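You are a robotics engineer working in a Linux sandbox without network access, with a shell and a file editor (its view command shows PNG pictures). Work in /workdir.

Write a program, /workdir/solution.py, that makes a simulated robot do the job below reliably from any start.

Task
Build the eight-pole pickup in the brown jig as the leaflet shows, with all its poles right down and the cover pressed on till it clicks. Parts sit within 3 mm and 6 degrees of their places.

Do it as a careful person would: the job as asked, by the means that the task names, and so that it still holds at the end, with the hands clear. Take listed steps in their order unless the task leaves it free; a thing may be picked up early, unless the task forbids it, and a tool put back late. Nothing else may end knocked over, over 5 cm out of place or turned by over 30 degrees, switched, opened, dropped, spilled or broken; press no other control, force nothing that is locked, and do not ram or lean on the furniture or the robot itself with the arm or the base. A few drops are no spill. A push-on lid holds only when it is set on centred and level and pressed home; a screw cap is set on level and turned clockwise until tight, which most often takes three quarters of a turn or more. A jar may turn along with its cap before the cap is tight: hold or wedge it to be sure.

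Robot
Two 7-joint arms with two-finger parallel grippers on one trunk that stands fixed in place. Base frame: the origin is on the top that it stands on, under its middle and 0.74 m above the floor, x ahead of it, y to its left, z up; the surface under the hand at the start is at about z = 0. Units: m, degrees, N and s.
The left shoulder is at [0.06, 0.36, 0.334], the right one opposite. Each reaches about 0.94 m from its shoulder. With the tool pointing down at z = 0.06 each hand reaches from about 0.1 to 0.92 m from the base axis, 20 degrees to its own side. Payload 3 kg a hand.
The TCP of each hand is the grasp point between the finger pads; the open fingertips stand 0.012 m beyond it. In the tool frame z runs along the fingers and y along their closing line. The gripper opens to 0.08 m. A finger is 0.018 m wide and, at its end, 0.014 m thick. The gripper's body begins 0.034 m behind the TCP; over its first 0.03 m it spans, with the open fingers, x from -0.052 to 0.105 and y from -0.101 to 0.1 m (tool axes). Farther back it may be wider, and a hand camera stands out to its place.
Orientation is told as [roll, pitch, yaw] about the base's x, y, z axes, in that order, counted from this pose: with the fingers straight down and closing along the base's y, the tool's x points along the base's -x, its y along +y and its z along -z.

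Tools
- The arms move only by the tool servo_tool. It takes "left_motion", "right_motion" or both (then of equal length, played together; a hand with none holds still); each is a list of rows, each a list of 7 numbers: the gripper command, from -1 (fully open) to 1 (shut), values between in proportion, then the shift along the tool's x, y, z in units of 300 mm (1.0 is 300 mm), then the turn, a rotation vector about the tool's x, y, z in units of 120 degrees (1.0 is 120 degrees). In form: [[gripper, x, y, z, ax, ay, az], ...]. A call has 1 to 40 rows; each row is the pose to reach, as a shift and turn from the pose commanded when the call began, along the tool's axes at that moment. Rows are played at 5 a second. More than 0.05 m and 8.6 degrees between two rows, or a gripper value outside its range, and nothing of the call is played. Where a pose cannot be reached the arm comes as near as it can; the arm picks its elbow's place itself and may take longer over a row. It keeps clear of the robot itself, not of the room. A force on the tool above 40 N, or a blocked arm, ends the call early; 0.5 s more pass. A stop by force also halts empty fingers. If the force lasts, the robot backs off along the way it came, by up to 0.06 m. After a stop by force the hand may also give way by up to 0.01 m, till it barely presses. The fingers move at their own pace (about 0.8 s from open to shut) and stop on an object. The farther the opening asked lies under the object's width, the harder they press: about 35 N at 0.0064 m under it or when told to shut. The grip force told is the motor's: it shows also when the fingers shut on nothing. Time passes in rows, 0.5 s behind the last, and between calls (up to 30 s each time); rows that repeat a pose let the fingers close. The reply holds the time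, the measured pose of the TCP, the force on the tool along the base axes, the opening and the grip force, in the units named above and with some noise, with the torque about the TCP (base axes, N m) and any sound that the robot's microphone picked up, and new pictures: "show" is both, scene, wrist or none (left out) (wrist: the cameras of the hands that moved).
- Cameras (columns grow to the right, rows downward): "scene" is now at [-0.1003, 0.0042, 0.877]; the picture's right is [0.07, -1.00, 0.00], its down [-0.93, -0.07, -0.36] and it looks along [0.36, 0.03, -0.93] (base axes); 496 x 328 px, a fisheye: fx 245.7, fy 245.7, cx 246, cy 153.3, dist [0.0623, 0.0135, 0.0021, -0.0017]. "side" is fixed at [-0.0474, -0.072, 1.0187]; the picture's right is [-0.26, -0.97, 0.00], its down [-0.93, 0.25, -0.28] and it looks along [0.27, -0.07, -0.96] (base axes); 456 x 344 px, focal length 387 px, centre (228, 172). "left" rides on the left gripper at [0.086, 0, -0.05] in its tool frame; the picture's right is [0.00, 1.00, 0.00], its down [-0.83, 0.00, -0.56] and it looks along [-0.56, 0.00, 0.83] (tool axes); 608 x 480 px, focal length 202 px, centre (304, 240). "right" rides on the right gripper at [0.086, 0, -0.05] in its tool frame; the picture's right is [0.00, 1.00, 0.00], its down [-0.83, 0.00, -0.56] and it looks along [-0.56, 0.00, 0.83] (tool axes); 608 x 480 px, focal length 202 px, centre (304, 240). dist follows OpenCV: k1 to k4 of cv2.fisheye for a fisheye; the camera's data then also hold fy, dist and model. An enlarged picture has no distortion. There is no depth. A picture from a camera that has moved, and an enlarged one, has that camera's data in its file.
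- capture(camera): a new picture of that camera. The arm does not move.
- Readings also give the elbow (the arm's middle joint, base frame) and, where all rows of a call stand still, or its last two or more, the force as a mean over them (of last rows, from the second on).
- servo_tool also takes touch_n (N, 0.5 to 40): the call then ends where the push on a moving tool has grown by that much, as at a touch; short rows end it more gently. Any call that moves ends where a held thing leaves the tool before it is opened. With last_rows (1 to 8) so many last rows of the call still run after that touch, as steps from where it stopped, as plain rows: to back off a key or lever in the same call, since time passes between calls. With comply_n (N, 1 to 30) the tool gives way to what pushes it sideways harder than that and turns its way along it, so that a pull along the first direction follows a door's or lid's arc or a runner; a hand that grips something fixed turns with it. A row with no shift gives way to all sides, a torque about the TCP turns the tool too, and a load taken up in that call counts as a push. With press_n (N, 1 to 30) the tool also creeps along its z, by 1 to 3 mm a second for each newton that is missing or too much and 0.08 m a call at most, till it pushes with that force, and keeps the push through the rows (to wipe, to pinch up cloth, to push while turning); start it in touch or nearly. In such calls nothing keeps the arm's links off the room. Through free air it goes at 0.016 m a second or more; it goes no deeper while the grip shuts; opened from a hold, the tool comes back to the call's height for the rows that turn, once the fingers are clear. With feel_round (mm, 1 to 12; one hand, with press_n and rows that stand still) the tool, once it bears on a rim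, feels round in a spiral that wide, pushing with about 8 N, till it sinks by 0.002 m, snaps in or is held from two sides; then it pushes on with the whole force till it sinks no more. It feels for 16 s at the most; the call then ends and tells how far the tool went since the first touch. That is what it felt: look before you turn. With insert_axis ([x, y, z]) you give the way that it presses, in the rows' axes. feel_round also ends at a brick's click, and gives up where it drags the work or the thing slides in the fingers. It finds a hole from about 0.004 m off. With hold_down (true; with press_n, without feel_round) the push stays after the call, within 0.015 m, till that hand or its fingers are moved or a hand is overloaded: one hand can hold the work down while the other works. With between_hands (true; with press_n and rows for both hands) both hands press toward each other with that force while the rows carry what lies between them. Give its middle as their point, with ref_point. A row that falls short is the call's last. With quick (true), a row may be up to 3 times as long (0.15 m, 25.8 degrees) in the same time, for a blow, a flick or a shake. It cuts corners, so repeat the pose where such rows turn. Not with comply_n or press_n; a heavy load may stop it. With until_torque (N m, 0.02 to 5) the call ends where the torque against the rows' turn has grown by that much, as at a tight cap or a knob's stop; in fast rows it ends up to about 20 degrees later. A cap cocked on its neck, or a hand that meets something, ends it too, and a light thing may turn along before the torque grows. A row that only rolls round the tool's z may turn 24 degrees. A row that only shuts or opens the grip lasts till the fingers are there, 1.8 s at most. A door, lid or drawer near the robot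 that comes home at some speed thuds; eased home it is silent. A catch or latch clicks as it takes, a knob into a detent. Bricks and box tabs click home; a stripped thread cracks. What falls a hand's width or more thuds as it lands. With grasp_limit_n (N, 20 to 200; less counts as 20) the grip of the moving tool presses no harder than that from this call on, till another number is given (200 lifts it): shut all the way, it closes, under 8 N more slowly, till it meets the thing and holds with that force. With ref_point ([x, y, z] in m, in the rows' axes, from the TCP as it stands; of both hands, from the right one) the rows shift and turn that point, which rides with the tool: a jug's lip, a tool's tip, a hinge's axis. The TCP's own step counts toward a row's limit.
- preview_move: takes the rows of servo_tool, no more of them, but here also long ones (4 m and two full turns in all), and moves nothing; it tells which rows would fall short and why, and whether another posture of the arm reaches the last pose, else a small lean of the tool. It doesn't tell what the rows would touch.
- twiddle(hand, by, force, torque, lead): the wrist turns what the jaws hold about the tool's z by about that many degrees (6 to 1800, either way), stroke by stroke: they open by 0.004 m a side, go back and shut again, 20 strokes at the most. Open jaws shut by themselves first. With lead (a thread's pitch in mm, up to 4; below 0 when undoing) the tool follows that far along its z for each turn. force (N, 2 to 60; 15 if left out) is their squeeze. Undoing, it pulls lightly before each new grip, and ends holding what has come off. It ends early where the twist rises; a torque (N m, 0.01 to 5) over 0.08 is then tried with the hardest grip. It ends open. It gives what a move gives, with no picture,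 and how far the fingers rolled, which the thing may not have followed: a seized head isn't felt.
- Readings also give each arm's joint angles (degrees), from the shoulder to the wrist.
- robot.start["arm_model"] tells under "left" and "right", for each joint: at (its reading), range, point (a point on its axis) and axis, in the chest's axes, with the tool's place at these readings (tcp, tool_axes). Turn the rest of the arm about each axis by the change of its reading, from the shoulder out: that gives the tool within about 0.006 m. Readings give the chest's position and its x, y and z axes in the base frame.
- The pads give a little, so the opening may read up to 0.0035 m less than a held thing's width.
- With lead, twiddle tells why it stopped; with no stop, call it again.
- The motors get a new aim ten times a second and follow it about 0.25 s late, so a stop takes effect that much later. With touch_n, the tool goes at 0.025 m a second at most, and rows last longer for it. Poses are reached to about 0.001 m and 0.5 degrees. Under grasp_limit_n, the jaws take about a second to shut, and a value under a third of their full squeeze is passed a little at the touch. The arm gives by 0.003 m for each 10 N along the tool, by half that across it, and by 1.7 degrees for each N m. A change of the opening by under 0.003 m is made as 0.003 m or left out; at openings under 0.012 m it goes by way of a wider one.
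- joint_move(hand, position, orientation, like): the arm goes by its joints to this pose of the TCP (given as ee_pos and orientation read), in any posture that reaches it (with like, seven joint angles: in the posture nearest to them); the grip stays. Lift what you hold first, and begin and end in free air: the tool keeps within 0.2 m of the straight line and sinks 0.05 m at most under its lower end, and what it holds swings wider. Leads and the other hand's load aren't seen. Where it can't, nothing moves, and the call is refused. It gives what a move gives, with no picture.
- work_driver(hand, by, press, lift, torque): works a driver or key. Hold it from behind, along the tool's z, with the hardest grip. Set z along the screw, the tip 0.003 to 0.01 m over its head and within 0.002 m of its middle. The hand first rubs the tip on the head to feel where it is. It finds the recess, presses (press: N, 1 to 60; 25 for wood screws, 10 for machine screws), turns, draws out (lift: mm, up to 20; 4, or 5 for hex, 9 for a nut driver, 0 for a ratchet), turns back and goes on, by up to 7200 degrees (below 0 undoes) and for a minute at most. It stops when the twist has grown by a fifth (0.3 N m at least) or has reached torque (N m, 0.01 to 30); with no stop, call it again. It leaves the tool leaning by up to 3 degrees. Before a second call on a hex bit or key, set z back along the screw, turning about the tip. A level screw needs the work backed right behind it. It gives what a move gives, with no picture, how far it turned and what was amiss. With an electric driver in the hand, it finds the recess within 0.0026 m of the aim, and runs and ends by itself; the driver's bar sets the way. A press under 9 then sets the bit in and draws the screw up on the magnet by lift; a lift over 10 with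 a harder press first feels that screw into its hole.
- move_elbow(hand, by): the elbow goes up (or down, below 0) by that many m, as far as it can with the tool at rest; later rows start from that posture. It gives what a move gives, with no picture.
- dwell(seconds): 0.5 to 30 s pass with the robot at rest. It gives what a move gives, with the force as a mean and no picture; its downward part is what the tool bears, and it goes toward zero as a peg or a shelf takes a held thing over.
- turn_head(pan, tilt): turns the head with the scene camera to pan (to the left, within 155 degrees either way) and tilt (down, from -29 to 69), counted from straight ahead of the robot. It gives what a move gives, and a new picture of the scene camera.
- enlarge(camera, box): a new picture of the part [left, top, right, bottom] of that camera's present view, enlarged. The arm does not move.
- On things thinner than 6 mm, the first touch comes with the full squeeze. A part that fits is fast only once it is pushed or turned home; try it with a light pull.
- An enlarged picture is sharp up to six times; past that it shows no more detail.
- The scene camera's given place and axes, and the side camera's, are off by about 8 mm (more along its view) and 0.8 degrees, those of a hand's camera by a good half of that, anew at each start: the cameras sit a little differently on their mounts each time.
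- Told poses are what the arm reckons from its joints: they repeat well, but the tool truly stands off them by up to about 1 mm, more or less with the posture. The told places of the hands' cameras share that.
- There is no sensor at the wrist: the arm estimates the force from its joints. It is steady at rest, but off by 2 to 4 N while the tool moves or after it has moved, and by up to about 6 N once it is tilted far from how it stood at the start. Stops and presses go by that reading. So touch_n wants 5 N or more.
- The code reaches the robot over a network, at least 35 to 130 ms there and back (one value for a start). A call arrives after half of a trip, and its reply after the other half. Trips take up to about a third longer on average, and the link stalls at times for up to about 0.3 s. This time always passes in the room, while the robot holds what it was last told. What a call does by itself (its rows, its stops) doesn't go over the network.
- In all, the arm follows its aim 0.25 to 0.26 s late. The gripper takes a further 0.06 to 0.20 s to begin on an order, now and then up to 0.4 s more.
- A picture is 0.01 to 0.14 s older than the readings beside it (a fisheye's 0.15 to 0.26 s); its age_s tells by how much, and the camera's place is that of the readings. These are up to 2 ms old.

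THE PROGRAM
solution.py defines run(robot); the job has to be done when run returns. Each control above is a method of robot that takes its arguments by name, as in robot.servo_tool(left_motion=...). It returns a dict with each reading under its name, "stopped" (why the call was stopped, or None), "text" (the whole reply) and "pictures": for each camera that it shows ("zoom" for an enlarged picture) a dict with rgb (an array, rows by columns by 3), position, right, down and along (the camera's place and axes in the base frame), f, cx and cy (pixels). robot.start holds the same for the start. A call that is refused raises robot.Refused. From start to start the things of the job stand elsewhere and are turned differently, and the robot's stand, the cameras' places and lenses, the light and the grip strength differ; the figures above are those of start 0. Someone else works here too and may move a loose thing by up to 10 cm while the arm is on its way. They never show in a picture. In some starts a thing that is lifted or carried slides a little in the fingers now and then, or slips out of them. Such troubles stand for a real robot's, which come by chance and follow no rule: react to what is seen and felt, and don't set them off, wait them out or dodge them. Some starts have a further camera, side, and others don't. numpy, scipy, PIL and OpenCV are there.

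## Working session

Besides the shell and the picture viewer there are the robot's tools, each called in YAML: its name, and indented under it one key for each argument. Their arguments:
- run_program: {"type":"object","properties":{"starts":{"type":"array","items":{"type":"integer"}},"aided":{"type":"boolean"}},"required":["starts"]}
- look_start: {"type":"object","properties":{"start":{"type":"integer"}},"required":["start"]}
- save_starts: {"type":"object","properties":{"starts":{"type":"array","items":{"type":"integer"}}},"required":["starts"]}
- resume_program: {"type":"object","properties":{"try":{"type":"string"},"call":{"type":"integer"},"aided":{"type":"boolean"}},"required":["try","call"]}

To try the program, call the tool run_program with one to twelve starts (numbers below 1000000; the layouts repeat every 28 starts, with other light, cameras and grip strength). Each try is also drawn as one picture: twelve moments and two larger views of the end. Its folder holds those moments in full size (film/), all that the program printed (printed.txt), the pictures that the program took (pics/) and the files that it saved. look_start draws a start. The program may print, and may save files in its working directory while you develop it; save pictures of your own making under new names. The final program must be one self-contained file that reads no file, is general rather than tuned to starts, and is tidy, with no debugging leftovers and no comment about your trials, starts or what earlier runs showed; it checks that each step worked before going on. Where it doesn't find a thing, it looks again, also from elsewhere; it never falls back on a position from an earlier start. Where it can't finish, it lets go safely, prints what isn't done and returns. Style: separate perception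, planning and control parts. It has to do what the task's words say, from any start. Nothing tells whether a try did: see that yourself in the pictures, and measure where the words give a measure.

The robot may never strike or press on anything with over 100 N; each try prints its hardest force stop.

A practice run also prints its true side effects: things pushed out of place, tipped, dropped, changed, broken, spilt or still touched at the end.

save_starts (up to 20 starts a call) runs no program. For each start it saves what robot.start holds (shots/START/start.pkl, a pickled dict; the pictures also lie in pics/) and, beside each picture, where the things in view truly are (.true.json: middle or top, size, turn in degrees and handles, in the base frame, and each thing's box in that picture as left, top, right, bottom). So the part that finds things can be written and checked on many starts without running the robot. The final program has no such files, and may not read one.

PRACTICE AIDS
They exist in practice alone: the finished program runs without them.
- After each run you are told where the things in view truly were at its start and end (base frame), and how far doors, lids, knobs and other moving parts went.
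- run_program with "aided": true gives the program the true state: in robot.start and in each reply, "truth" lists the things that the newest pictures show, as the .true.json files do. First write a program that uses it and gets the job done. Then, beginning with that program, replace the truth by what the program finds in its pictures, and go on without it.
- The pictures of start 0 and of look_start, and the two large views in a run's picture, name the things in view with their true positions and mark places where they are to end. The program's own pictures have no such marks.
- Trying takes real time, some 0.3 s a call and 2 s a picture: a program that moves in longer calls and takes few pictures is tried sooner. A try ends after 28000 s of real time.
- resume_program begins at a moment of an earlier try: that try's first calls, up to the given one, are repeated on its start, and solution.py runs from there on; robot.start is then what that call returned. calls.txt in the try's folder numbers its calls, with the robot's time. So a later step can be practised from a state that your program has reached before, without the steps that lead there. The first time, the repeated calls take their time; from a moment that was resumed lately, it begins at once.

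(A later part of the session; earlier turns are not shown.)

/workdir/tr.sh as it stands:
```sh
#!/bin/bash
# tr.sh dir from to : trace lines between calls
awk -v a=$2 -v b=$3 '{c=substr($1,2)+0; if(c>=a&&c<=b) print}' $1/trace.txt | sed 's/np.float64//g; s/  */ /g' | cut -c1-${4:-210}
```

```bash
cd /workdir && ./tr.sh runs/031_start141 312 325 200 | cut -c1-200; echo; ./tr.sh runs/031_start141 414 425 200| cut -c1-200; echo; grep -n "above 40\|40 N\|force on the tool was\|force on the tool rose" runs/031_start149/trace.txt | cut -c1-250; tail -28 runs/031_start149/trace.txt | cut -c1-240
```

```text
[321] SURVEY True (325.55,-194.20,-0.00) yaw 89.67 tilt [-0.01 -0.02] [('cover', 329.0, -70.0, 8.0, 0.54), ('pole', 374.0, -234.0, 12.0, 0.62), ('pole', 298.0, -381.0, 12.0, 0.6), ('pole', 408.0, -404
[323] l follow t=358 [ 319.8 -186. 72.4 -20. -12. 0.2] err [-0.29 0.33 0.08] F [2.3 0.3 0.9] w 24.1 
[323] arrived q [ 79. 32. -14. 121. -5. 20. 53.] planned [ 77. 34. -11. 120. -8. 19. 55.] clear [99.]
[324] sighting jig sup 0.30 n 370 moved [ 0.24 0.22 0.44 -0. -0. 0.19] f 420
[324] !! Setback: the jig is not where it was.

[414] l follow t=454 [ 314. -185.3 64. -44.9 -0.2 0.2] err [-0.49 -0.59 0.3 ] F [ 2. -0.6 0.4] w 8.4 
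[415] l follow t=455 [ 314.2 -184.3 64.3 -44.8 -0.2 0.2] err [-0.29 0.41 0.6 ] F [ 0.9 -0.7 0.3] w 8.4 
[416] l follow t=457 [ 314.4 -184.5 53.6 -44.9 -0.2 0.2] err [-0.09 0.21 0.7 ] F [ 1.7 -0.7 1.1] w 8.4 {'touch_n': 6.0} 
[416] ENTER pole True lift 9.5 off [-0.09 0.21 10.2 ]
[417] l follow t=459 [ 314.4 -184.4 53.6 -44.9 -0.2 0.2] err [-0.08 0.28 0.6 ] F [ 1.7 -0.8 1.3] w 16.4 
[418] l follow t=460 [ 314.8 -184.8 71.2 -44.8 -0.3 0.2] err [ 0.34 -0.1 0.22] F [ 0.9 -0.4 -0.1] w 16.4 
[419] sighting jig sup 0.32 n 383 moved [-0.04 -0.23 -0.21 -0. -0. 0.04] f 454
[420] sighting coil sup 0.43 n 163 moved [-0.28 0.17 0.22 0. 0. -0.13] f 1100
[420] seated_fit pole sup 0.75 n 46 moved [-0.2 -0.15 -0. 0. 0. 0. ] f 1100
[420] SITS pole True rel [-0.04 -0.25 0. ]
[420] MOVE pole ('left', 'pole', 'seat', 0.2, '[ 374. -234. 27. 0. -0. 0.]', (20.5), '[ 315. -203. 55. -0. -0. 0.]')
[422] l follow t=464 [ 373.9 -233.2 60.5 0. 0.1 0.2] err [ 0.23 0.3 -0.2 ] F [ 1.5 0.1 -0.6] w 20.3 
[422] arrived q [66. 43. -5. 98. 5. 40. 59.] planned [61. 47. 1. 96. -1. 37. 63.] clear [129.]
[423] sighting pole sup 0.67 n 57 moved [ 0.27 -0.12 -0.04 -0. 0. -0. ] f 1212
[424] sighting jig sup 0.29 n 376 moved [ 0.19 0.2 -0.3 0. -0. -0.12] f 308
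[424] !! Setback: the jig is not where it was.

131:[191]    l follow t=218 [ 272.3 -271.6   24.5 -161.    -0.     0.1] err [-1.86  3.22 -0.2 ] F [0.3 1.2 0.9] w 36.3 {'press_n': 8.0} NO stopped in row 9 (left hand): the force on the tool passed its limit at 40 N (the readings are from after the  
132:[192]    l follow t=219 [ 272.7 -271.8   54.5 -161.    -0.     0.2] err [ 0.42 -0.25 -0.04] F [-0.3  0.1 -0.4] w 36.3    {'stops so far': '1, the hardest at 40 N'}
135:[195]    l follow t=224 [ 276.7 -287.2   54.4  -70.9    0.    -0.1] err [-0.48  0.07 -0.1 ] F [-0.7  0.8 -0.3] w 33.2    {'stops so far': '1, the hardest at 40 N'}
139:[198]    l follow t=226 [ 277.1 -287.4   27.6  -71.    -0.    -0.1] err [-0.51 -0.1   0.1 ] F [0.4 1.2 0. ] w 33.2    {'stops so far': '1, the hardest at 40 N'}
140:[199]    l follow t=227 [ 277.3 -287.5   19.1  -71.    -0.    -0.1] err [-0.31 -0.2   0.1 ] F [-0.4  0.1  0.3] w 33.2 {'touch_n': 8.0}   {'stops so far': '1, the hardest at 40 N'}
141:[200]    l follow t=230 [ 277.2 -287.6   19.3  -71.     0.3    0.3] err [-0.33 -0.25  0.28] F [-0.5  0.6  1.2] w 20.8    {'stops so far': '1, the hardest at 40 N'}
143:[202]    l follow t=231 [ 277.7 -287.6   62.9  -71.     0.3    0.3] err [ 0.15 -0.26  0.24] F [ 0.   0.6 -2.5] w 20.8    {'stops so far': '1, the hardest at 40 N'}
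144:[204]    l follow t=233 [ 337.3 -216.2   63.4  -89.8    0.     0.1] err [-0.34  0.21  0.71] F [ 0.2  0.5 -1.4] w 20.8    {'stops so far': '1, the hardest at 40 N'}
151:[209]    l follow t=238 [ 337.1 -216.5   53.9  -90.1    0.5   -0. ] err [ 0.   0.  -0.1] F [1.2 1.  0.8] w 0.0    {'stops so far': '1, the hardest at 40 N'}
152:[210]    l follow t=240 [ 337.1 -216.5   53.9  -90.1    0.5   -0. ] err [ 0.   0.  -0.1] F [1.1 1.  0.9] w 4.0    {'stops so far': '1, the hardest at 40 N'}
153:[211]    l follow t=242 [ 336.7 -216.1   67.4  -90.1    0.5    0.1] err [-0.4   0.4   0.01] F [ 0.2  0.4 -1.8] w 4.0    {'stops so far': '1, the hardest at 40 N'}
154:[212]    l follow t=243 [ 337.  -216.1   91.7  -90.1    0.5   -0. ] err [-0.04  0.34 -0.69] F [ 0.1  0.3 -0.4] w 4.0    {'stops so far': '1, the hardest at 40 N'}
156:[214]    l follow t=246 [279.7 -99.3 329.8  -0.    0.1   0.1] err [-0.3  0.7 -0.2] F [0.8 0.7 0. ] w 4.0    {'stops so far': '1, the hardest at 40 N'}
166:[270]    l follow t=302 [ 337.6 -195.7   64.5   -0.1    0.    -0.1] err [-0.1   0.33 -0.03] F [ 0.7  0.9 -1.2] w 38.1    {'stops so far': '1, the hardest at 40 N'}
173:[274]    l follow t=306 [ 384.9 -211.2   54.3   -0.1    0.    -0.1] err [-0.39 -0.01 -0.2 ] F [ 0.6  0.5 -0.6] w 20.1    {'stops so far': '1, the hardest at 40 N'}
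176:[276]    l follow t=308 [ 385.8 -210.9   39.1   -0.1    0.    -0.1] err [ 0.29  0.42 -0.4 ] F [ 0.3  0.5 -0.4] w 20.1    {'stops so far': '1, the hardest at 40 N'}
177:[277]    l follow t=310 [ 385.8 -210.8   27.    -0.1    0.    -0.1] err [0.29 0.52 0.  ] F [ 0.2  0.3 -0.1] w 20.1 {'touch_n': 8.0}   {'stops so far': '1, the hardest at 40 N'}
178:[278]    l follow t=312 [ 385.8 -210.8   27.1   -0.1    0.    -0.1] err [0.26 0.47 0.1 ] F [0.2 0.3 0.2] w 8.4    {'stops so far': '1, the hardest at 40 N'}
180:[280]    l follow t=313 [ 385.5 -210.8   70.    -0.1    0.    -0.1] err [-0.04  0.46 -0.12] F [ 0.4  0.5 -0.5] w 8.4    {'stops so far': '1, the hardest at 40 N'}
181:[282]    l follow t=315 [ 314.3 -166.6   69.8    0.4   -0.1    0.3] err [ 0.08  0.15 -0.32] F [ 0.3  0.7 -1.8] w 8.4    {'stops so far': '1, the hardest at 40 N'}
186:[285]    l follow t=317 [ 315.3 -167.7   63.8    0.4    0.3   -0.1] err [0.08 0.25 0.2 ] F [ 0.9  0.6 -0.2] w 8.4    {'stops so far': '1, the hardest at 40 N'}
187:[286]    l follow t=318 [ 315.  -168.1   46.9    0.4    0.3   -0.1] err [-0.22 -0.15  0.1 ] F [ 0.6  0.2 -0.3] w 8.4 {'touch_n': 6.0}   {'stops so far': '1, the hardest at 40 N'}
189:[287]    l follow t=320 [ 314.9 -168.    46.8   -0.1    0.3   -0.1] err [-0.29 -0.04 -0.01] F [ 0.7  0.5 -0.9] w 16.4    {'stops so far': '1, the hardest at 40 N'}
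190:[288]    l follow t=322 [ 314.7 -168.    64.5   -0.1    0.3   -0.1] err [-0.49 -0.07  0.11] F [ 0.1  0.4 -2.1] w 16.4    {'stops so far': '1, the hardest at 40 N'}
196:[292]    l follow t=324 [ 279.3 -218.3   60.   -14.9    0.1    0.3] err [ 0.2  -0.25 -0.7 ] F [ 0.2  0.7 -0.4] w 20.5    {'stops so far': '1, the hardest at 40 N'}
200:[295]    l follow t=326 [ 279.7 -218.1   39.8  -14.9    0.1    0.3] err [ 0.24 -0.09  0.3 ] F [0.9 0.  0.8] w 20.5    {'stops so far': '1, the hardest at 40 N'}
201:[296]    l follow t=328 [ 279.7 -218.    27.2  -14.9    0.1    0.3] err [0.24 0.01 0.2 ] F [0.7 0.1 0.3] w 20.5 {'touch_n': 8.0}   {'stops so far': '1, the hardest at 40 N'}
202:[297]    l follow t=330 [ 279.6 -218.    27.1  -14.9   -0.4    0. ] err [0.12 0.01 0.08] F [ 0.4  0.  -0.1] w 8.1    {'stops so far': '1, the hardest at 40 N'}
204:[299]    l follow t=332 [ 279.7 -218.1   76.6  -14.9    0.     0.2] err [ 0.23 -0.07  0.28] F [ 0.3  0.9 -1.7] w 8.1    {'stops so far': '1, the hardest at 40 N'}
205:[301]    l follow t=333 [ 315.  -186.8   76.   -14.8   -0.     0.2] err [ 0.14  0.15 -0.32] F [-0.7  1.  -1. ] w 8.1    {'stops so far': '1, the hardest at 40 N'}
210:[304]    l follow t=335 [ 314.5 -186.6   63.5  -14.5   -0.3    0. ] err [-0.51  0.05 -0.1 ] F [ 0.5  0.6 -0.6] w 8.1    {'stops so far': '1, the hardest at 40 N'}
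211:[305]    l follow t=336 [ 314.8 -186.8   63.6  -14.5   -0.3    0. ] err [-0.21 -0.15  0.  ] F [ 0.3  0.3 -0.9] w 8.1    {'stops so far': '1, the hardest at 40 N'}
212:[306]    l follow t=338 [ 314.8 -186.8   53.   -14.5   -0.3   -0.1] err [-0.21 -0.15  0.2 ] F [-0.3  1.  -0.5] w 8.1 {'touch_n': 6.0}   {'stops so far': '1, the hardest at 40 N'}
214:[307]    l follow t=340 [ 315.2 -186.3   52.9  -14.5   -0.3    0. ] err [0.21 0.36 0.08] F [ 0.5  0.8 -0.5] w 16.1    {'stops so far': '1, the hardest at 40 N'}
215:[308]    l follow t=341 [ 314.9 -186.6   70.8  -14.5   -0.3    0. ] err [-0.09  0.06  0.35] F [-0.6  0.1 -1.6] w 16.1    {'stops so far': '1, the hardest at 40 N'}
221:[312]    l follow t=345 [ 386.4 -159.7   60.7  -30.     0.1   -0.3] err [ 0.56 -0.36 -0.  ] F [ 0.4  0.3 -0.6] w 20.1    {'stops so far': '1, the hardest at 40 N'}
225:[315]    l follow t=347 [ 386.1 -159.5   39.2  -30.     0.1   -0.3] err [-0.32  0.15 -0.3 ] F [ 0.2  1.4 -0.4] w 20.1    {'stops so far': '1, the hardest at 40 N'}
226:[316]    l follow t=349 [ 386.6 -160.    27.   -29.9    0.1   -0.3] err [ 0.18 -0.35  0.  ] F [ 0.6  1.  -0.4] w 20.1 {'touch_n': 8.0}   {'stops so far': '1, the hardest at 40 N'}
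227:[317]    l follow t=351 [ 386.5 -160.1   27.1  -29.9   -0.     0.2] err [ 0.06 -0.42  0.1 ] F [ 0.9  0.4 -0.6] w 8.4    {'stops so far': '1, the hardest at 40 N'}
229:[319]    l follow t=353 [ 386.7 -159.7   76.2  -29.9   -0.     0.2] err [ 0.25 -0.04 -0.12] F [ 0.2  0.6 -1.8] w 8.4    {'stops so far': '1, the hardest at 40 N'}
230:[321]    l follow t=354 [ 314.8 -205.7   75.5  -44.4    0.1   -0.2] err [-0.22  0.07 -0.81] F [ 1.4  1.4 -0.1] w 8.4    {'stops so far': '1, the hardest at 40 N'}
235:[324]    l follow t=357 [ 314.6 -206.8   63.2  -44.4   -0.4    0.4] err [-0.2  -0.35 -0.4 ] F [ 0.8  0.  -0.1] w 8.4    {'stops so far': '1, the hardest at 40 N'}
236:[325]    l follow t=358 [ 314.6 -206.9   63.9  -44.4   -0.4    0.4] err [-0.2  -0.45  0.3 ] F [0.4 0.1 0.1] w 8.4    {'stops so far': '1, the hardest at 40 N'}
237:[326]    l follow t=359 [ 314.8 -206.3   63.8  -44.4   -0.4    0.4] err [-0.    0.15  0.2 ] F [ 0.5  0.3 -0.9] w 8.4    {'stops so far': '1, the hardest at 40 N'}
238:[327]    l follow t=360 [ 314.6 -206.5   52.7  -44.4   -0.4    0.3] err [-0.2  -0.05 -0.1 ] F [0.7 1.2 0.1] w 8.4 {'touch_n': 6.0}   {'stops so far': '1, the hardest at 40 N'}
240:[328]    l follow t=362 [ 314.6 -206.6   52.7  -44.4    0.1    0.3] err [-0.18 -0.14 -0.09] F [ 0.3  1.5 -0.6] w 16.4    {'stops so far': '1, the hardest at 40 N'}
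241:[329]    l follow t=364 [ 314.7 -206.5   69.9  -44.4    0.1    0.3] err [-0.04 -0.01 -0.32] F [ 0.7  0.4 -0.5] w 16.4    {'stops so far': '1, the hardest at 40 N'}
247:[333]    l follow t=368 [ 331.8 -277.6   60.9  -45.2   -0.2    0. ] err [-0.5   0.25  0.2 ] F [ 0.3  0.9 -0.9] w 20.5    {'stops so far': '1, the hardest at 40 N'}
251:[336]    l follow t=370 [ 332.1 -278.    39.   -45.2   -0.2    0. ] err [-0.45 -0.05 -0.5 ] F [ 0.7  0.7 -0.1] w 20.5    {'stops so far': '1, the hardest at 40 N'}
252:[337]    l follow t=372 [ 332.6 -278.    26.8  -45.2   -0.2    0. ] err [ 0.05 -0.05 -0.2 ] F [ 0.5  1.2 -0.4] w 20.5 {'touch_n': 8.0}   {'stops so far': '1, the hardest at 40 N'}
253:[338]    l follow t=374 [ 332.5 -278.    26.8  -45.2   -0.3   -0.1] err [-0.06 -0.05 -0.18] F [ 0.7  1.2 -0.4] w 8.4    {'stops so far': '1, the hardest at 40 N'}
255:[340]    l follow t=376 [ 332.4 -278.    76.3  -45.2   -0.2   -0.1] err [-0.16 -0.05  0.28] F [-0.5 -0.4 -0.7] w 8.4    {'stops so far': '1, the hardest at 40 N'}
256:[342]    l follow t=377 [ 314.4 -225.3   76.5  -44.7   -0.2    0. ] err [-0.37 -0.17  0.48] F [ 0.5  0.4 -0.9] w 8.4    {'stops so far': '1, the hardest at 40 N'}
261:[345]    l follow t=379 [ 315.1 -225.3   63.2  -44.7   -0.2    0. ] err [ 0.33 -0.08 -0.09] F [-0.2  1.5  0.3] w 8.4    {'stops so far': '1, the hardest at 40 N'}
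262:[346]    l follow t=380 [ 315.1 -225.4   63.6  -44.7   -0.2    0. ] err [ 0.33 -0.18  0.31] F [ 0.2  1.6 -0.1] w 8.4    {'stops so far': '1, the hardest at 40 N'}
263:[347]    l follow t=381 [ 315.1 -225.3   63.5  -44.7   -0.2    0. ] err [ 0.33 -0.08  0.21] F [ 1.4  0.4 -0.1] w 8.4    {'stops so far': '1, the hardest at 40 N'}
264:[348]    l follow t=383 [ 315.1 -225.1   52.9  -44.7   -0.2    0. ] err [ 0.33  0.12 -0.09] F [ 0.6  1.4 -0.2] w 8.4 {'touch_n': 6.0}   {'stops so far': '1, the hardest at 40 N'}
266:[349]    l follow t=385 [ 315.1 -225.1   52.9  -44.7   -0.2    0. ] err [ 0.29  0.11 -0.08] F [ 0.5  1.5 -0.1] w 16.4    {'stops so far': '1, the hardest at 40 N'}
267:[350]    l follow t=386 [ 315.2 -225.2   70.7  -44.7   -0.2    0. ] err [0.39 0.   0.05] F [-0.7 -0.1 -0.8] w 16.4    {'stops so far': '1, the hardest at 40 N'}
273:[356]    l follow t=393 [ 196.6 -262.5   62.6 -105.1  -10.    -0.3] err [-0.06 -0.07  0.52] F [ 0.2  1.1 -1.8] w 20.1    {'stops so far': '1, the hardest at 40 N'}
277:[359]    l follow t=395 [ 197.1 -262.6   41.  -105.   -10.1   -0.3] err [ 0.77 -0.05  0.11] F [0.1 1.7 0.4] w 20.1    {'stops so far': '1, the hardest at 40 N'}
278:[360]    l follow t=396 [ 196.2 -263.1   40.8 -105.   -10.1   -0.3] err [-0.13 -0.55 -0.09] F [ 1.   0.4 -1. ] w 20.1    {'stops so far': '1, the hardest at 40 N'}
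279:[361]    l follow t=397 [ 196.  -262.7   28.4 -105.1  -10.2    0.1] err [-0.33 -0.15  0.02] F [ 0.9 -0.1 -0.9] w 20.1 {'touch_n': 8.0}   {'stops so far': '1, the hardest at 40 N'}
280:[362]    l follow t=400 [ 196.  -262.7   28.4 -105.1  -10.2    0.1] err [-0.3  -0.14  0.02] F [ 0.8 -0.2 -1. ] w 8.4    {'stops so far': '1, the hardest at 40 N'}
282:[364]    l follow t=402 [ 196.1 -262.3   77.3 -105.   -10.2    0.1] err [-0.19  0.26 -0.3 ] F [-0.2  0.9 -1. ] w 8.4    {'stops so far': '1, the hardest at 40 N'}
283:[366]    l follow t=404 [ 337.9 -167.2   77.8  -89.5   -9.9    0.2] err [0.76 0.32 0.2 ] F [ 0.2  1.3 -0.2] w 8.4    {'stops so far': '1, the hardest at 40 N'}
288:[369]    l follow t=406 [ 337.9 -167.5   64.5  -89.5   -9.9    0.2] err [-0.06  0.19 -0.4 ] F [-0.2  1.3 -1.4] w 8.4    {'stops so far': '1, the hardest at 40 N'}
289:[370]    l follow t=407 [ 337.9 -167.5   53.9  -89.5   -9.9    0.2] err [-0.06  0.19 -0.2 ] F [0.3 0.1 0.3] w 8.4 {'touch_n': 6.0}   {'stops so far': '1, the hardest at 40 N'}
291:[371]    l follow t=409 [ 337.9 -167.5   53.9  -89.5   -9.9    0.2] err [-0.05  0.17 -0.18] F [0.3 0.  0.3] w 16.4    {'stops so far': '1, the hardest at 40 N'}
292:[372]    l follow t=410 [ 338.2 -167.6   71.4  -89.5   -9.9    0.2] err [ 0.24  0.07 -0.01] F [ 0.1  0.1 -1.3] w 16.4    {'stops so far': '1, the hardest at 40 N'}
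298:[376]    l follow t=414 [264.1 -63.1  61.  -89.8  -0.1   0.1] err [0.27 0.05 0.3 ] F [ 0.9  0.7 -0.6] w 20.5    {'stops so far': '1, the hardest at 40 N'}
301:[378]    l follow t=416 [263.2 -63.6  39.9 -89.9  -0.1   0.1] err [-0.53 -0.4   0.4 ] F [ 1.4  1.1 -0.6] w 20.5    {'stops so far': '1, the hardest at 40 N'}
302:[379]    l follow t=417 [263.6 -63.4  27.5 -89.8  -0.1   0.1] err [-0.13 -0.2   0.5 ] F [ 0.9  0.7 -0.9] w 20.5 {'touch_n': 8.0}   {'stops so far': '1, the hardest at 40 N'}
303:[380]    l follow t=419 [263.6 -63.4  27.5 -89.8  -0.1   0.1] err [-0.12 -0.18  0.45] F [ 0.8  0.7 -1. ] w 8.1    {'stops so far': '1, the hardest at 40 N'}
305:[382]    l follow t=421 [263.3 -63.2  76.8 -89.8   0.    0.1] err [-0.41  0.02  0.09] F [0.8 1.3 0. ] w 8.1    {'stops so far': '1, the hardest at 40 N'}
306:[384]    l follow t=423 [ 337.5 -186.2   76.3  -89.9   -0.1    0.2] err [-0.41  0.37 -0.41] F [ 0.7  0.7 -0.4] w 8.1    {'stops so far': '1, the hardest at 40 N'}
311:[387]    l follow t=425 [ 337.  -187.    63.8  -89.9   -0.1    0.1] err [-0.44 -0.54 -0.2 ] F [-0.1  0.2 -0.6] w 8.1    {'stops so far': '1, the hardest at 40 N'}
312:[388]    l follow t=426 [ 337.9 -187.1   64.   -89.8   -0.1    0.1] err [ 0.46 -0.64 -0.  ] F [ 1.   0.1 -0.1] w 8.1    {'stops so far': '1, the hardest at 40 N'}
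< truncated lines 102-137 >
...r [0.05 0.45 0.1 ] F [0.1 0.2 0. ] w 8.4    {'stops so far': '1, the hardest at 40 N'}
391:[460]    l follow t=516 [ 336.6 -204.5   63.3 -105.4    0.    -0.2] err [ 0.05  0.25 -0.1 ] F [ 1.2  1.3 -0.6] w 8.4    {'stops so far': '1, the hardest at 40 N'}
392:[461]    l follow t=518 [ 336.6 -204.8   53.4 -105.4    0.    -0.2] err [ 0.05 -0.05  0.3 ] F [ 0.9  1.2 -0.6] w 8.4 {'touch_n': 6.0}   {'stops so far': '1, the hardest at 40 N'}
394:[462]    l follow t=520 [ 336.6 -204.7   53.2 -105.4    0.    -0.2] err [0.05 0.05 0.07] F [ 0.8  1.2 -0.5] w 16.4    {'stops so far': '1, the hardest at 40 N'}
395:[463]    l follow t=521 [ 336.3 -204.7   71.  -105.4    0.    -0.2] err [-0.31  0.07 -0.1 ] F [ 0.4  0.9 -1.2] w 16.4    {'stops so far': '1, the hardest at 40 N'}
401:[469]    l follow t=528 [ 238.6 -277.2   60.8 -166.9   -0.2   -0.1] err [-0.12  0.33  0.1 ] F [ 0.9  0.9 -0.5] w 20.1    {'stops so far': '1, the hardest at 40 N'}
404:[471]    l follow t=530 [ 237.9 -277.4   25.5 -166.8   -0.2   -0.1] err [-0.25 -0.16  0.32] F [0.4 1.  0.1] w 20.1    {'stops so far': '1, the hardest at 40 N'}
405:[472]    l follow t=532 [ 237.9 -276.9   13.2 -166.8   -0.2   -0.1] err [-0.25  0.34  0.22] F [ 0.2  0.1 -0.4] w 20.1 {'touch_n': 8.0}   {'stops so far': '1, the hardest at 40 N'}
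406:[473]    l follow t=534 [ 237.9 -276.9   13.  -166.8   -0.2   -0.1] err [-0.22  0.31  0.  ] F [ 0.3  0.  -0.2] w 8.4    {'stops so far': '1, the hardest at 40 N'}
407:[474]    l follow t=536 [ 238.4 -277.1   62.5 -166.8   -0.2   -0.1] err [0.27 0.12 0.51] F [ 0.3  0.7 -0.9] w 8.4    {'stops so far': '1, the hardest at 40 N'}
408:[476]    l follow t=538 [ 199.9 -256.2   61.9 -120.2    0.3    0.2] err [-0.1  -0.32 -0.08] F [ 0.7  0.2 -0.8] w 8.4    {'stops so far': '1, the hardest at 40 N'}
410:[477]    l follow t=542 [ 199.9 -255.9   16.5 -120.2    0.2    0.2] err [-0.1  -0.02 -0.3 ] F [0.3 0.7 0. ] w 8.4 {'touch_n': 6.0}   {'stops so far': '1, the hardest at 40 N'}
411:[478]    l follow t=543 [ 200.  -255.7   12.8 -120.3    0.2    0.2] err [0.   0.18 5.  ] F [0.6 1.5 0.8] w 8.4 {'touch_n': 6.0} NO stopped in row 5 (left hand): the force on the tool changed by as much as was asked; the commanded pose now li {'st
412:[479]    l follow t=544 [ 200.2 -255.8   12.7 -119.8   -0.2    0. ] err [0.2  0.08 4.9 ] F [ 0.8  1.3 -0.3] w 8.4 {'touch_n': 6.0} NO stopped in row 3 (left hand): the force on the tool changed by as much as was asked; the commanded pose now li {
413:[480]    l follow t=546 [ 200.2 -255.8   12.7 -119.8   -0.2    0. ] err [0. 0. 0.] F [ 0.7  1.2 -0.4] w 16.4    {'stops so far': '1, the hardest at 40 N'}
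414:[481]    l follow t=548 [ 199.8 -255.8   61.  -119.7   -0.2    0.1] err [-0.4   0.    0.27] F [0.6 1.2 0. ] w 16.4    {'stops so far': '1, the hardest at 40 N'}
421:[488]    l follow t=559 [ 205.5 -247.2   63.6   60.    42.9   -0.3] err [ 0.4  -0.07 -0.15] F [0.5 0.4 0.2] w 20.1    {'stops so far': '1, the hardest at 40 N'}
424:[490]    l follow t=561 [ 203.1 -244.9   27.9   60.4   42.9   -0.3] err [ 0.31  0.1  -0.15] F [ 0.3 -0.8 -0.3] w 20.1    {'stops so far': '1, the hardest at 40 N'}
425:[491]    l follow t=563 [ 202.3 -244.7   16.    60.9   42.9   -0.3] err [-0.49  0.3   0.29] F [ 0.1  0.  -0.8] w 20.1 {'touch_n': 8.0}   {'stops so far': '1, the hardest at 40 N'}
426:[492]    l follow t=565 [ 202.3 -244.7   15.9   60.9   42.9   -0.3] err [-0.44  0.27  0.16] F [ 0.1  0.  -0.8] w 8.1    {'stops so far': '1, the hardest at 40 N'}
427:[493]    l follow t=567 [ 203.  -244.5   64.7   60.9   42.9   -0.2] err [ 0.27  0.46 -0.37] F [ 0.1 -0.5 -0.8] w 8.1    {'stops so far': '1, the hardest at 40 N'}
431:[498]    l follow t=574 [ 239.9 -250.2   73.6  -89.8  -34.    -0.2] err [-0.1  -0.14 -0.22] F [ 0.9 -0.4 -0.7] w 8.1    {'stops so far': '1, the hardest at 40 N'}
433:[499]    l follow t=577 [ 240.  -249.9   28.2  -89.8  -34.    -0.2] err [ 0.    0.16 -0.4 ] F [ 0.1  0.2 -1. ] w 8.1 {'touch_n': 6.0}   {'stops so far': '1, the hardest at 40 N'}
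434:[500]    l follow t=578 [ 240.2 -250.    24.7  -89.8  -34.    -0.2] err [0.2  0.06 5.1 ] F [ 0.7  0.7 -0.2] w 8.1 {'touch_n': 6.0} NO stopped in row 5 (left hand): the force on the tool changed by as much as was asked; the commanded pose now li {
435:[501]    l follow t=580 [ 240.3 -250.    24.7  -89.8  -34.    -0.2] err [0.3  0.06 5.1 ] F [0.7 0.5 0.2] w 8.1 {'touch_n': 6.0} NO stopped in row 4 (left hand): the force on the tool changed by as much as was asked; the commanded pose now li {'st
436:[502]    l follow t=582 [ 240.4 -250.    24.7  -89.8  -34.    -0.2] err [0.1 0.  0. ] F [ 0.5  0.1 -0.7] w 16.1    {'stops so far': '1, the hardest at 40 N'}
437:[503]    l follow t=583 [ 240.1 -250.4   70.3  -89.8  -34.    -0.2] err [-0.33 -0.4  -0.1 ] F [-0.2  0.1 -1.2] w 16.1    {'stops so far': '1, the hardest at 40 N'}
442:[508]    l follow t=590 [ 239.7 -256.1   60.6 -120.    -0.    -0.1] err [-0.1   0.12 -0.1 ] F [-0.1  0.2  0.3] w 20.1    {'stops so far': '1, the hardest at 40 N'}
445:[510]    l follow t=592 [ 239.6 -255.9   39.6 -120.    -0.    -0.1] err [ 0.19 -0.33  0.1 ] F [-0.2  0.3  0.5] w 20.1    {'stops so far': '1, the hardest at 40 N'}
446:[511]    l follow t=594 [ 239.3 -255.7   26.8 -120.    -0.    -0.2] err [-0.11 -0.13 -0.2 ] F [1.1 1.5 0.5] w 20.1 {'touch_n': 8.0}   {'stops so far': '1, the hardest at 40 N'}
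447:[512]    l follow t=596 [ 239.3 -255.7   26.9 -120.    -0.    -0.1] err [-0.1  -0.12 -0.08] F [1.2 1.4 0.6] w 8.4    {'stops so far': '1, the hardest at 40 N'}
449:[514]    l follow t=598 [ 239.9 -255.7   75.6 -120.    -0.    -0.2] err [ 0.49 -0.11 -0.51] F [-0.4 -0.3 -1. ] w 8.4    {'stops so far': '1, the hardest at 40 N'}
450:[516]    l follow t=599 [ 336.8 -224.2   76.4 -105.5    0.1    0. ] err [-0.15  0.52  0.29] F [ 0.6  1.1 -0.9] w 8.4    {'stops so far': '1, the hardest at 40 N'}
455:[519]    l follow t=601 [ 336.5 -224.3   63.2 -105.6    0.2    0.1] err [-0.47  0.1  -0.21] F [-0.2  1.   0.1] w 8.4    {'stops so far': '1, the hardest at 40 N'}
456:[520]    l follow t=602 [ 336.6 -224.3   63.3 -105.6    0.2    0.1] err [-0.37  0.1  -0.11] F [ 0.9  0.3 -0.6] w 8.4    {'stops so far': '1, the hardest at 40 N'}
457:[521]    l follow t=604 [ 336.6 -224.3   63.4 -105.6    0.2    0.1] err [-0.37  0.1  -0.01] F [ 0.4  1.1 -0.8] w 8.4    {'stops so far': '1, the hardest at 40 N'}
458:[522]    l follow t=605 [ 336.6 -224.4   63.6 -105.6    0.2    0.1] err [-0.37  0.    0.19] F [-0.1  1.3 -1.4] w 8.4    {'stops so far': '1, the hardest at 40 N'}
459:[523]    l follow t=606 [ 336.7 -224.    53.  -105.6    0.2    0.1] err [-0.27  0.4  -0.11] F [1.2 1.1 0.2] w 8.4 {'touch_n': 6.0}   {'stops so far': '1, the hardest at 40 N'}
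461:[524]    l follow t=608 [ 337.2 -225.    52.9 -105.3   -0.1    0. ] err [ 0.25 -0.64 -0.2 ] F [0.8 0.6 0.4] w 16.4    {'stops so far': '1, the hardest at 40 N'}
462:[525]    l follow t=609 [ 337.1 -224.6   70.5 -105.3   -0.1    0. ] err [ 0.16 -0.24 -0.13] F [ 0.3  0.8 -1. ] w 16.4    {'stops so far': '1, the hardest at 40 N'}
468:[529]    l follow t=612 [ 364.   -73.7   60.4 -137.6   -0.1    0.3] err [-0.16  0.82 -0.31] F [ 1.1  0.5 -0.1] w 62.6    {'stops so far': '1, the hardest at 40 N'}
471:[531]    l follow t=614 [ 363.8  -74.2   31.5 -137.6   -0.1    0.3] err [-0.51  0.19 -0.  ] F [-0.5  0.4 -0.5] w 62.6    {'stops so far': '1, the hardest at 40 N'}
472:[532]    l follow t=616 [ 364.2  -74.4   15.6 -137.5   -0.1    0.3] err [-0.11 -0.01 -0.4 ] F [0.5 1.1 0.6] w 62.6 {'touch_n': 8.0}   {'stops so far': '1, the hardest at 40 N'}
473:[533]    l follow t=618 [ 364.2  -74.8   15.8 -137.6   -0.1   -0.1] err [-0.1  -0.41 -0.16] F [ 0.6  0.1 -0.4] w 50.8    {'stops so far': '1, the hardest at 40 N'}
475:[535]    l follow t=620 [ 364.2  -74.8   65.4 -137.6   -0.1   -0.1] err [-0.08 -0.43  0.08] F [ 0.   0.8 -0.7] w 50.8    {'stops so far': '1, the hardest at 40 N'}
476:[537]    l follow t=622 [ 324.7 -195.    65.   -89.9   -0.    -0.1] err [-0.29 -0.46 -0.3 ] F [-0.3  1.1 -0.7] w 50.8    {'stops so far': '1, the hardest at 40 N'}
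480:[540]    l follow t=624 [ 325.2 -195.    58.7  -89.8   -0.    -0.1] err [ 0.08 -0.26 -0.1 ] F [ 0.6  1.5 -1. ] w 50.8    {'stops so far': '1, the hardest at 40 N'}
481:[541]    l follow t=626 [ 325.1 -195.    58.9  -89.8   -0.    -0.1] err [-0.02 -0.26  0.1 ] F [ 0.8  0.9 -0.3] w 50.8    {'stops so far': '1, the hardest at 40 N'}
482:[542]    l follow t=627 [ 325.2 -195.2   58.9  -89.8   -0.    -0.1] err [ 0.08 -0.46  0.1 ] F [ 0.9  1.6 -0.8] w 50.8    {'stops so far': '1, the hardest at 40 N'}
483:[543]    l follow t=628 [ 325.1 -195.1   58.8  -89.8   -0.    -0.1] err [-0.02 -0.36  0.  ] F [ 0.2  0.8 -1.1] w 50.8    {'stops so far': '1, the hardest at 40 N'}
484:[544]    l follow t=629 [ 325.1 -195.2   59.   -89.8   -0.    -0.1] err [-0.02 -0.46  0.2 ] F [ 0.6  0.5 -0.4] w 50.8    {'stops so far': '1, the hardest at 40 N'}
485:[545]    l follow t=630 [ 325.4 -194.9   58.7  -89.8   -0.    -0.1] err [ 0.28 -0.16 -0.1 ] F [0.3 0.7 0.4] w 50.8    {'stops so far': '1, the hardest at 40 N'}
486:[546]    l follow t=632 [ 325.5 -195.2   38.2  -89.8   -0.2   -0.1] err [ 0.38 -0.46  5.4 ] F [ 0.3 -0.2  0.7] w 50.8 {'touch_n': 6.0} NO stopped in row 7 (left hand): the force on the tool changed by as much as was asked; the commanded pose now 
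487:[547]    l follow t=633 [ 325.3 -195.2   38.2  -90.4   -0.2   -0.1] err [ 0.18 -0.46  5.4 ] F [0.1 1.3 1.1] w 50.8 {'touch_n': 6.0} NO stopped in row 3 (left hand): the force on the tool changed by as much as was asked; the commanded pose now li 
489:[548]    l follow t=636 [ 325.9 -196.1   37.8  -90.3   -0.3   -0.1] err [ 0.59 -1.09 -0.4 ] F [-3.   5.2 16.7] w 50.8 {'press_n': 16.0}   {'stops so far': '1, the hardest at 40 N'}
490:[549]    l follow t=638 [ 326.  -196.1   37.8  -90.4   -0.4    0. ] err [ 0.55 -0.78  0.  ] F [-1.1  2.8 15.6] w 50.8 {'press_n': 16.0}   {'stops so far': '1, the hardest at 40 N'}
492:[550]    l follow t=640 [ 326.  -196.1   36.6  -90.3   -0.4   -0.1] err [ 0.17 -0.42 -1.2 ] F [-1.7  5.5 22.4] w 50.8 {'press_n': 23.0}   {'heard': 'snap', 'stops so far': '1, the hardest at 40 N'}
493:[551]    l follow t=643 [ 325.9 -196.1   36.7  -90.3   -0.3   -0.1] err [-0.1  0.   0.1] F [ 0.1  1.1 -0.3] w 58.9    {'stops so far': '1, the hardest at 40 N'}
494:[552]    l follow t=644 [ 324.9 -194.1   48.8  -90.3   -0.3   -0.1] err [ -1.14   2.   -12.01] F [ 0.9  1.1 -0.5] w 58.9  NO  {'stops so far': '1, the hardest at 40 N'}
495:[553]    l follow t=645 [ 326.  -195.5   62.   -90.3   -0.3   -0.1] err [-0.04  0.6   1.19] F [ 0.9 -0.2 -1.5] w 58.9    {'stops so far': '1, the hardest at 40 N'}
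497:[555]    l follow t=649 [ 279.5 -100.2  329.7   -0.    -0.3   -0.2] err [-0.5 -0.2 -0.3] F [ 0.5  0.3 -1.1] w 58.9    {'stops so far': '1, the hardest at 40 N'}
[530]   sighting cover sup 0.65 n 296 moved [-0.02  0.01 -0.22  0.   -0.    0.26] f 664
[531]    l follow t=614 [ 363.8  -74.2   31.5 -137.6   -0.1    0.3] err [-0.51  0.19 -0.  ] F [-0.5  0.4 -0.5] w 62.6    {'stops so far': '1, the hardest at 40 N'}
[532]    l follow t=616 [ 364.2  -74.4   15.6 -137.5   -0.1    0.3] err [-0.11 -0.01 -0.4 ] F [0.5 1.1 0.6] w 62.6 {'touch_n': 8.0}   {'stops so far': '1, the hardest at 40 N'}
[533]    l follow t=618 [ 364.2  -74.8   15.8 -137.6   -0.1   -0.1] err [-0.1  -0.41 -0.16] F [ 0.6  0.1 -0.4] w 50.8    {'stops so far': '1, the hardest at 40 N'}
[534]   fit cover sup 0.68 n 274 moved [-0.49  0.04  0.06  0.2   0.27  0.01] f 556
[535]    l follow t=620 [ 364.2  -74.8   65.4 -137.6   -0.1   -0.1] err [-0.08 -0.43  0.08] F [ 0.   0.8 -0.7] w 50.8    {'stops so far': '1, the hardest at 40 N'}
[537]    l follow t=622 [ 324.7 -195.    65.   -89.9   -0.    -0.1] err [-0.29 -0.46 -0.3 ] F [-0.3  1.1 -0.7] w 50.8    {'stops so far': '1, the hardest at 40 N'}
[537]    arrived q [ 67.  34.  -2. 112.   2.  33. -27.] planned [ 64.  38.   1. 111.  -1.  31. -25.] clear [111.]
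[538]   sighting jig sup 0.59 n 245 moved [-0.02 -0.11 -0.14  0.    0.   -0.13] f 484
[539]   fit cover sup 0.65 n 275 moved [-0.4  -0.06  0.23 -0.03  0.06 -0.03] f 463
[540]    l follow t=624 [ 325.2 -195.    58.7  -89.8   -0.    -0.1] err [ 0.08 -0.26 -0.1 ] F [ 0.6  1.5 -1. ] w 50.8    {'stops so far': '1, the hardest at 40 N'}
[541]    l follow t=626 [ 325.1 -195.    58.9  -89.8   -0.    -0.1] err [-0.02 -0.26  0.1 ] F [ 0.8  0.9 -0.3] w 50.8    {'stops so far': '1, the hardest at 40 N'}
[542]    l follow t=627 [ 325.2 -195.2   58.9  -89.8   -0.    -0.1] err [ 0.08 -0.46  0.1 ] F [ 0.9  1.6 -0.8] w 50.8    {'stops so far': '1, the hardest at 40 N'}
[543]    l follow t=628 [ 325.1 -195.1   58.8  -89.8   -0.    -0.1] err [-0.02 -0.36  0.  ] F [ 0.2  0.8 -1.1] w 50.8    {'stops so far': '1, the hardest at 40 N'}
[544]    l follow t=629 [ 325.1 -195.2   59.   -89.8   -0.    -0.1] err [-0.02 -0.46  0.2 ] F [ 0.6  0.5 -0.4] w 50.8    {'stops so far': '1, the hardest at 40 N'}
[545]    l follow t=630 [ 325.4 -194.9   58.7  -89.8   -0.    -0.1] err [ 0.28 -0.16 -0.1 ] F [0.3 0.7 0.4] w 50.8    {'stops so far': '1, the hardest at 40 N'}
[546]    l follow t=632 [ 325.5 -195.2   38.2  -89.8   -0.2   -0.1] err [ 0.38 -0.46  5.4 ] F [ 0.3 -0.2  0.7] w 50.8 {'touch_n': 6.0} NO stopped in row 7 (left hand): the force on the tool changed by as much as was asked; the commanded pos
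[547]    l follow t=633 [ 325.3 -195.2   38.2  -90.4   -0.2   -0.1] err [ 0.18 -0.46  5.4 ] F [0.1 1.3 1.1] w 50.8 {'touch_n': 6.0} NO stopped in row 3 (left hand): the force on the tool changed by as much as was asked; the commanded pose n
[547] ENTER cover True lift 0.0 off [ 0.18 -0.46  1.4 ]
[548]    l follow t=636 [ 325.9 -196.1   37.8  -90.3   -0.3   -0.1] err [ 0.59 -1.09 -0.4 ] F [-3.   5.2 16.7] w 50.8 {'press_n': 16.0}   {'stops so far': '1, the hardest at 40 N'}
[549]    l follow t=638 [ 326.  -196.1   37.8  -90.4   -0.4    0. ] err [ 0.55 -0.78  0.  ] F [-1.1  2.8 15.6] w 50.8 {'press_n': 16.0}   {'stops so far': '1, the hardest at 40 N'}
[550] HEARD snap
[550]    l follow t=640 [ 326.  -196.1   36.6  -90.3   -0.4   -0.1] err [ 0.17 -0.42 -1.2 ] F [-1.7  5.5 22.4] w 50.8 {'press_n': 23.0}   {'heard': 'snap', 'stops so far': '1, the hardest at 40 N'}
[551]    l follow t=643 [ 325.9 -196.1   36.7  -90.3   -0.3   -0.1] err [-0.1  0.   0.1] F [ 0.1  1.1 -0.3] w 58.9    {'stops so far': '1, the hardest at 40 N'}
[552]    l follow t=644 [ 324.9 -194.1   48.8  -90.3   -0.3   -0.1] err [ -1.14   2.   -12.01] F [ 0.9  1.1 -0.5] w 58.9  NO  {'stops so far': '1, the hardest at 40 N'}
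[553]    l follow t=645 [ 326.  -195.5   62.   -90.3   -0.3   -0.1] err [-0.04  0.6   1.19] F [ 0.9 -0.2 -1.5] w 58.9    {'stops so far': '1, the hardest at 40 N'}
[553] !! The pickup is built.
[555]    l follow t=649 [ 279.5 -100.2  329.7   -0.    -0.3   -0.2] err [-0.5 -0.2 -0.3] F [ 0.5  0.3 -1.1] w 58.9    {'stops so far': '1, the hardest at 40 N'}
```

View /workdir/runs/031_start147/film.png

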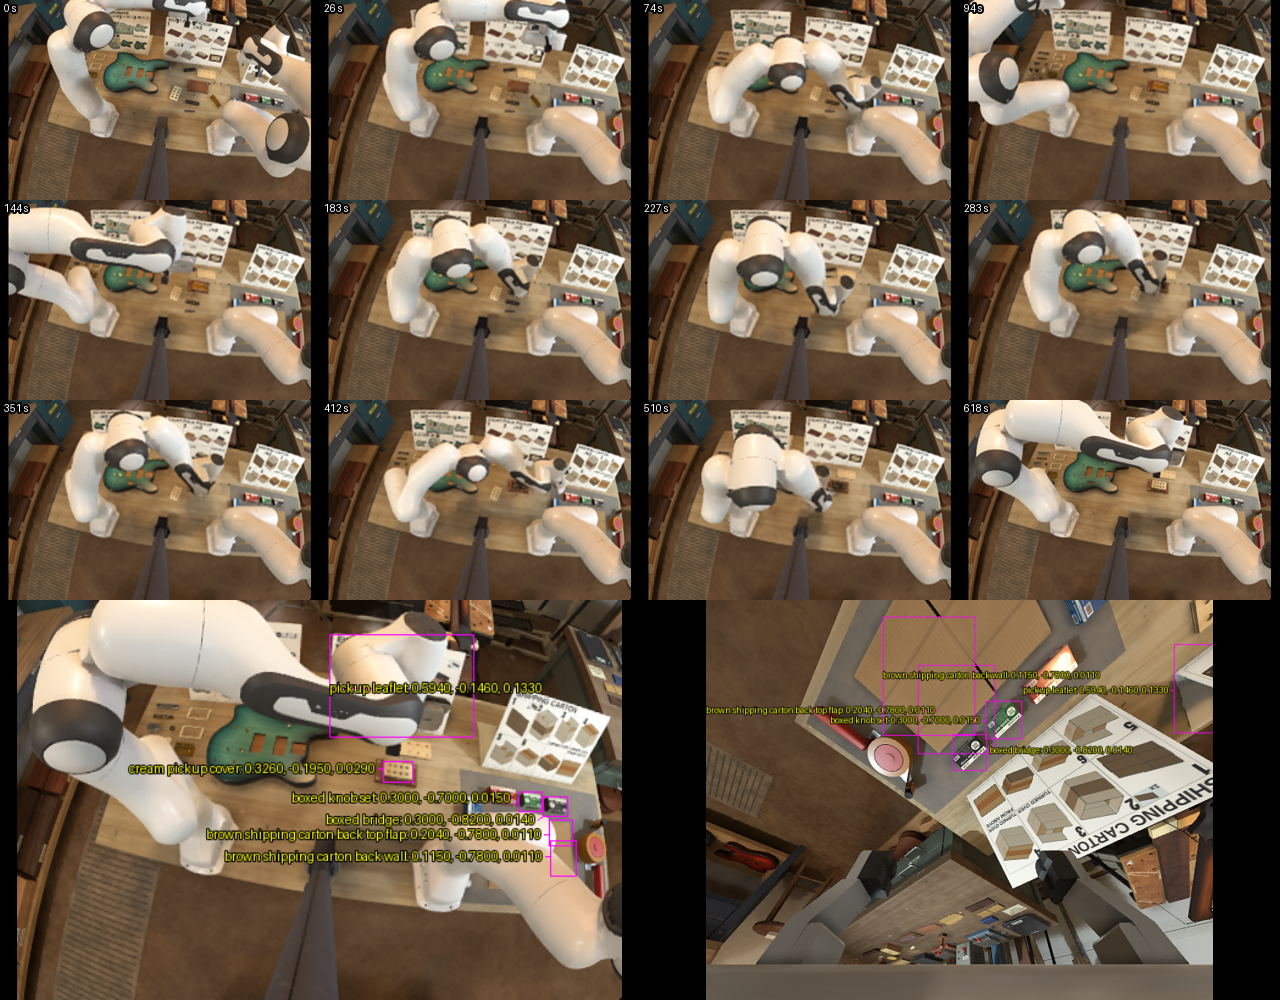

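```bash
cd /workdir; ls; wc -l src/*; grep -n "support" src/80_task.py
```

```text
b.py
b2.py
ba.py
benches
c.py
c2.py
dev.py
dims.py
dims2.py
drops.pkl
ds.py
e1.py
ed.py
explib.py
he_b.pkl
lay.py
lib.py
mk.sh
off.py
oldlib.py
pairs.pkl
pics
pv.pkl
pvf.pkl
py
q1.py
q2.py
q3.py
q4.py
q5.py
q6.py
q7.py
runs
shots
show.py
slides.pkl
solution.py
src
start0
sv.py
t_b.py
t_c2.py
t_cache.py
t_cal.py
t_cap.py
t_cl.py
t_cl2.py
t_cl3.py
t_cl4.py
t_d.py
t_f.py
t_face.py
t_ik.py
t_ln.py
t_ln2.py
t_ly.py
t_mem.py
t_n.py
t_n2.py
t_pl.py
t_pl2.py
t_pole.py
t_pv.py
t_pv2.py
t_slide.py
t_slide2.py
t_slide3.py
t_slide4.py
t_st.py
t_st2.py
t_sv.py
t_sv2.py
t_sv3.py
t_sv4.py
t_v.py
t_vis.py
t_why.py
tr.sh
v
x1.py
x2.py
x3.py
x4.py
x5.py
x6.py
xutil.py
   235 src/10_geometry.py
   201 src/20_parts.py
   167 src/30_vision.py
   527 src/40_survey.py
    85 src/45_inspection.py
    85 src/50_kinematics.py
   556 src/60_planning.py
   206 src/70_control.py
    90 src/75_pilot.py
   312 src/80_task.py
  2464 total
95:        if fit.support > 0.3:
97:        return fit.support > 0.3
```

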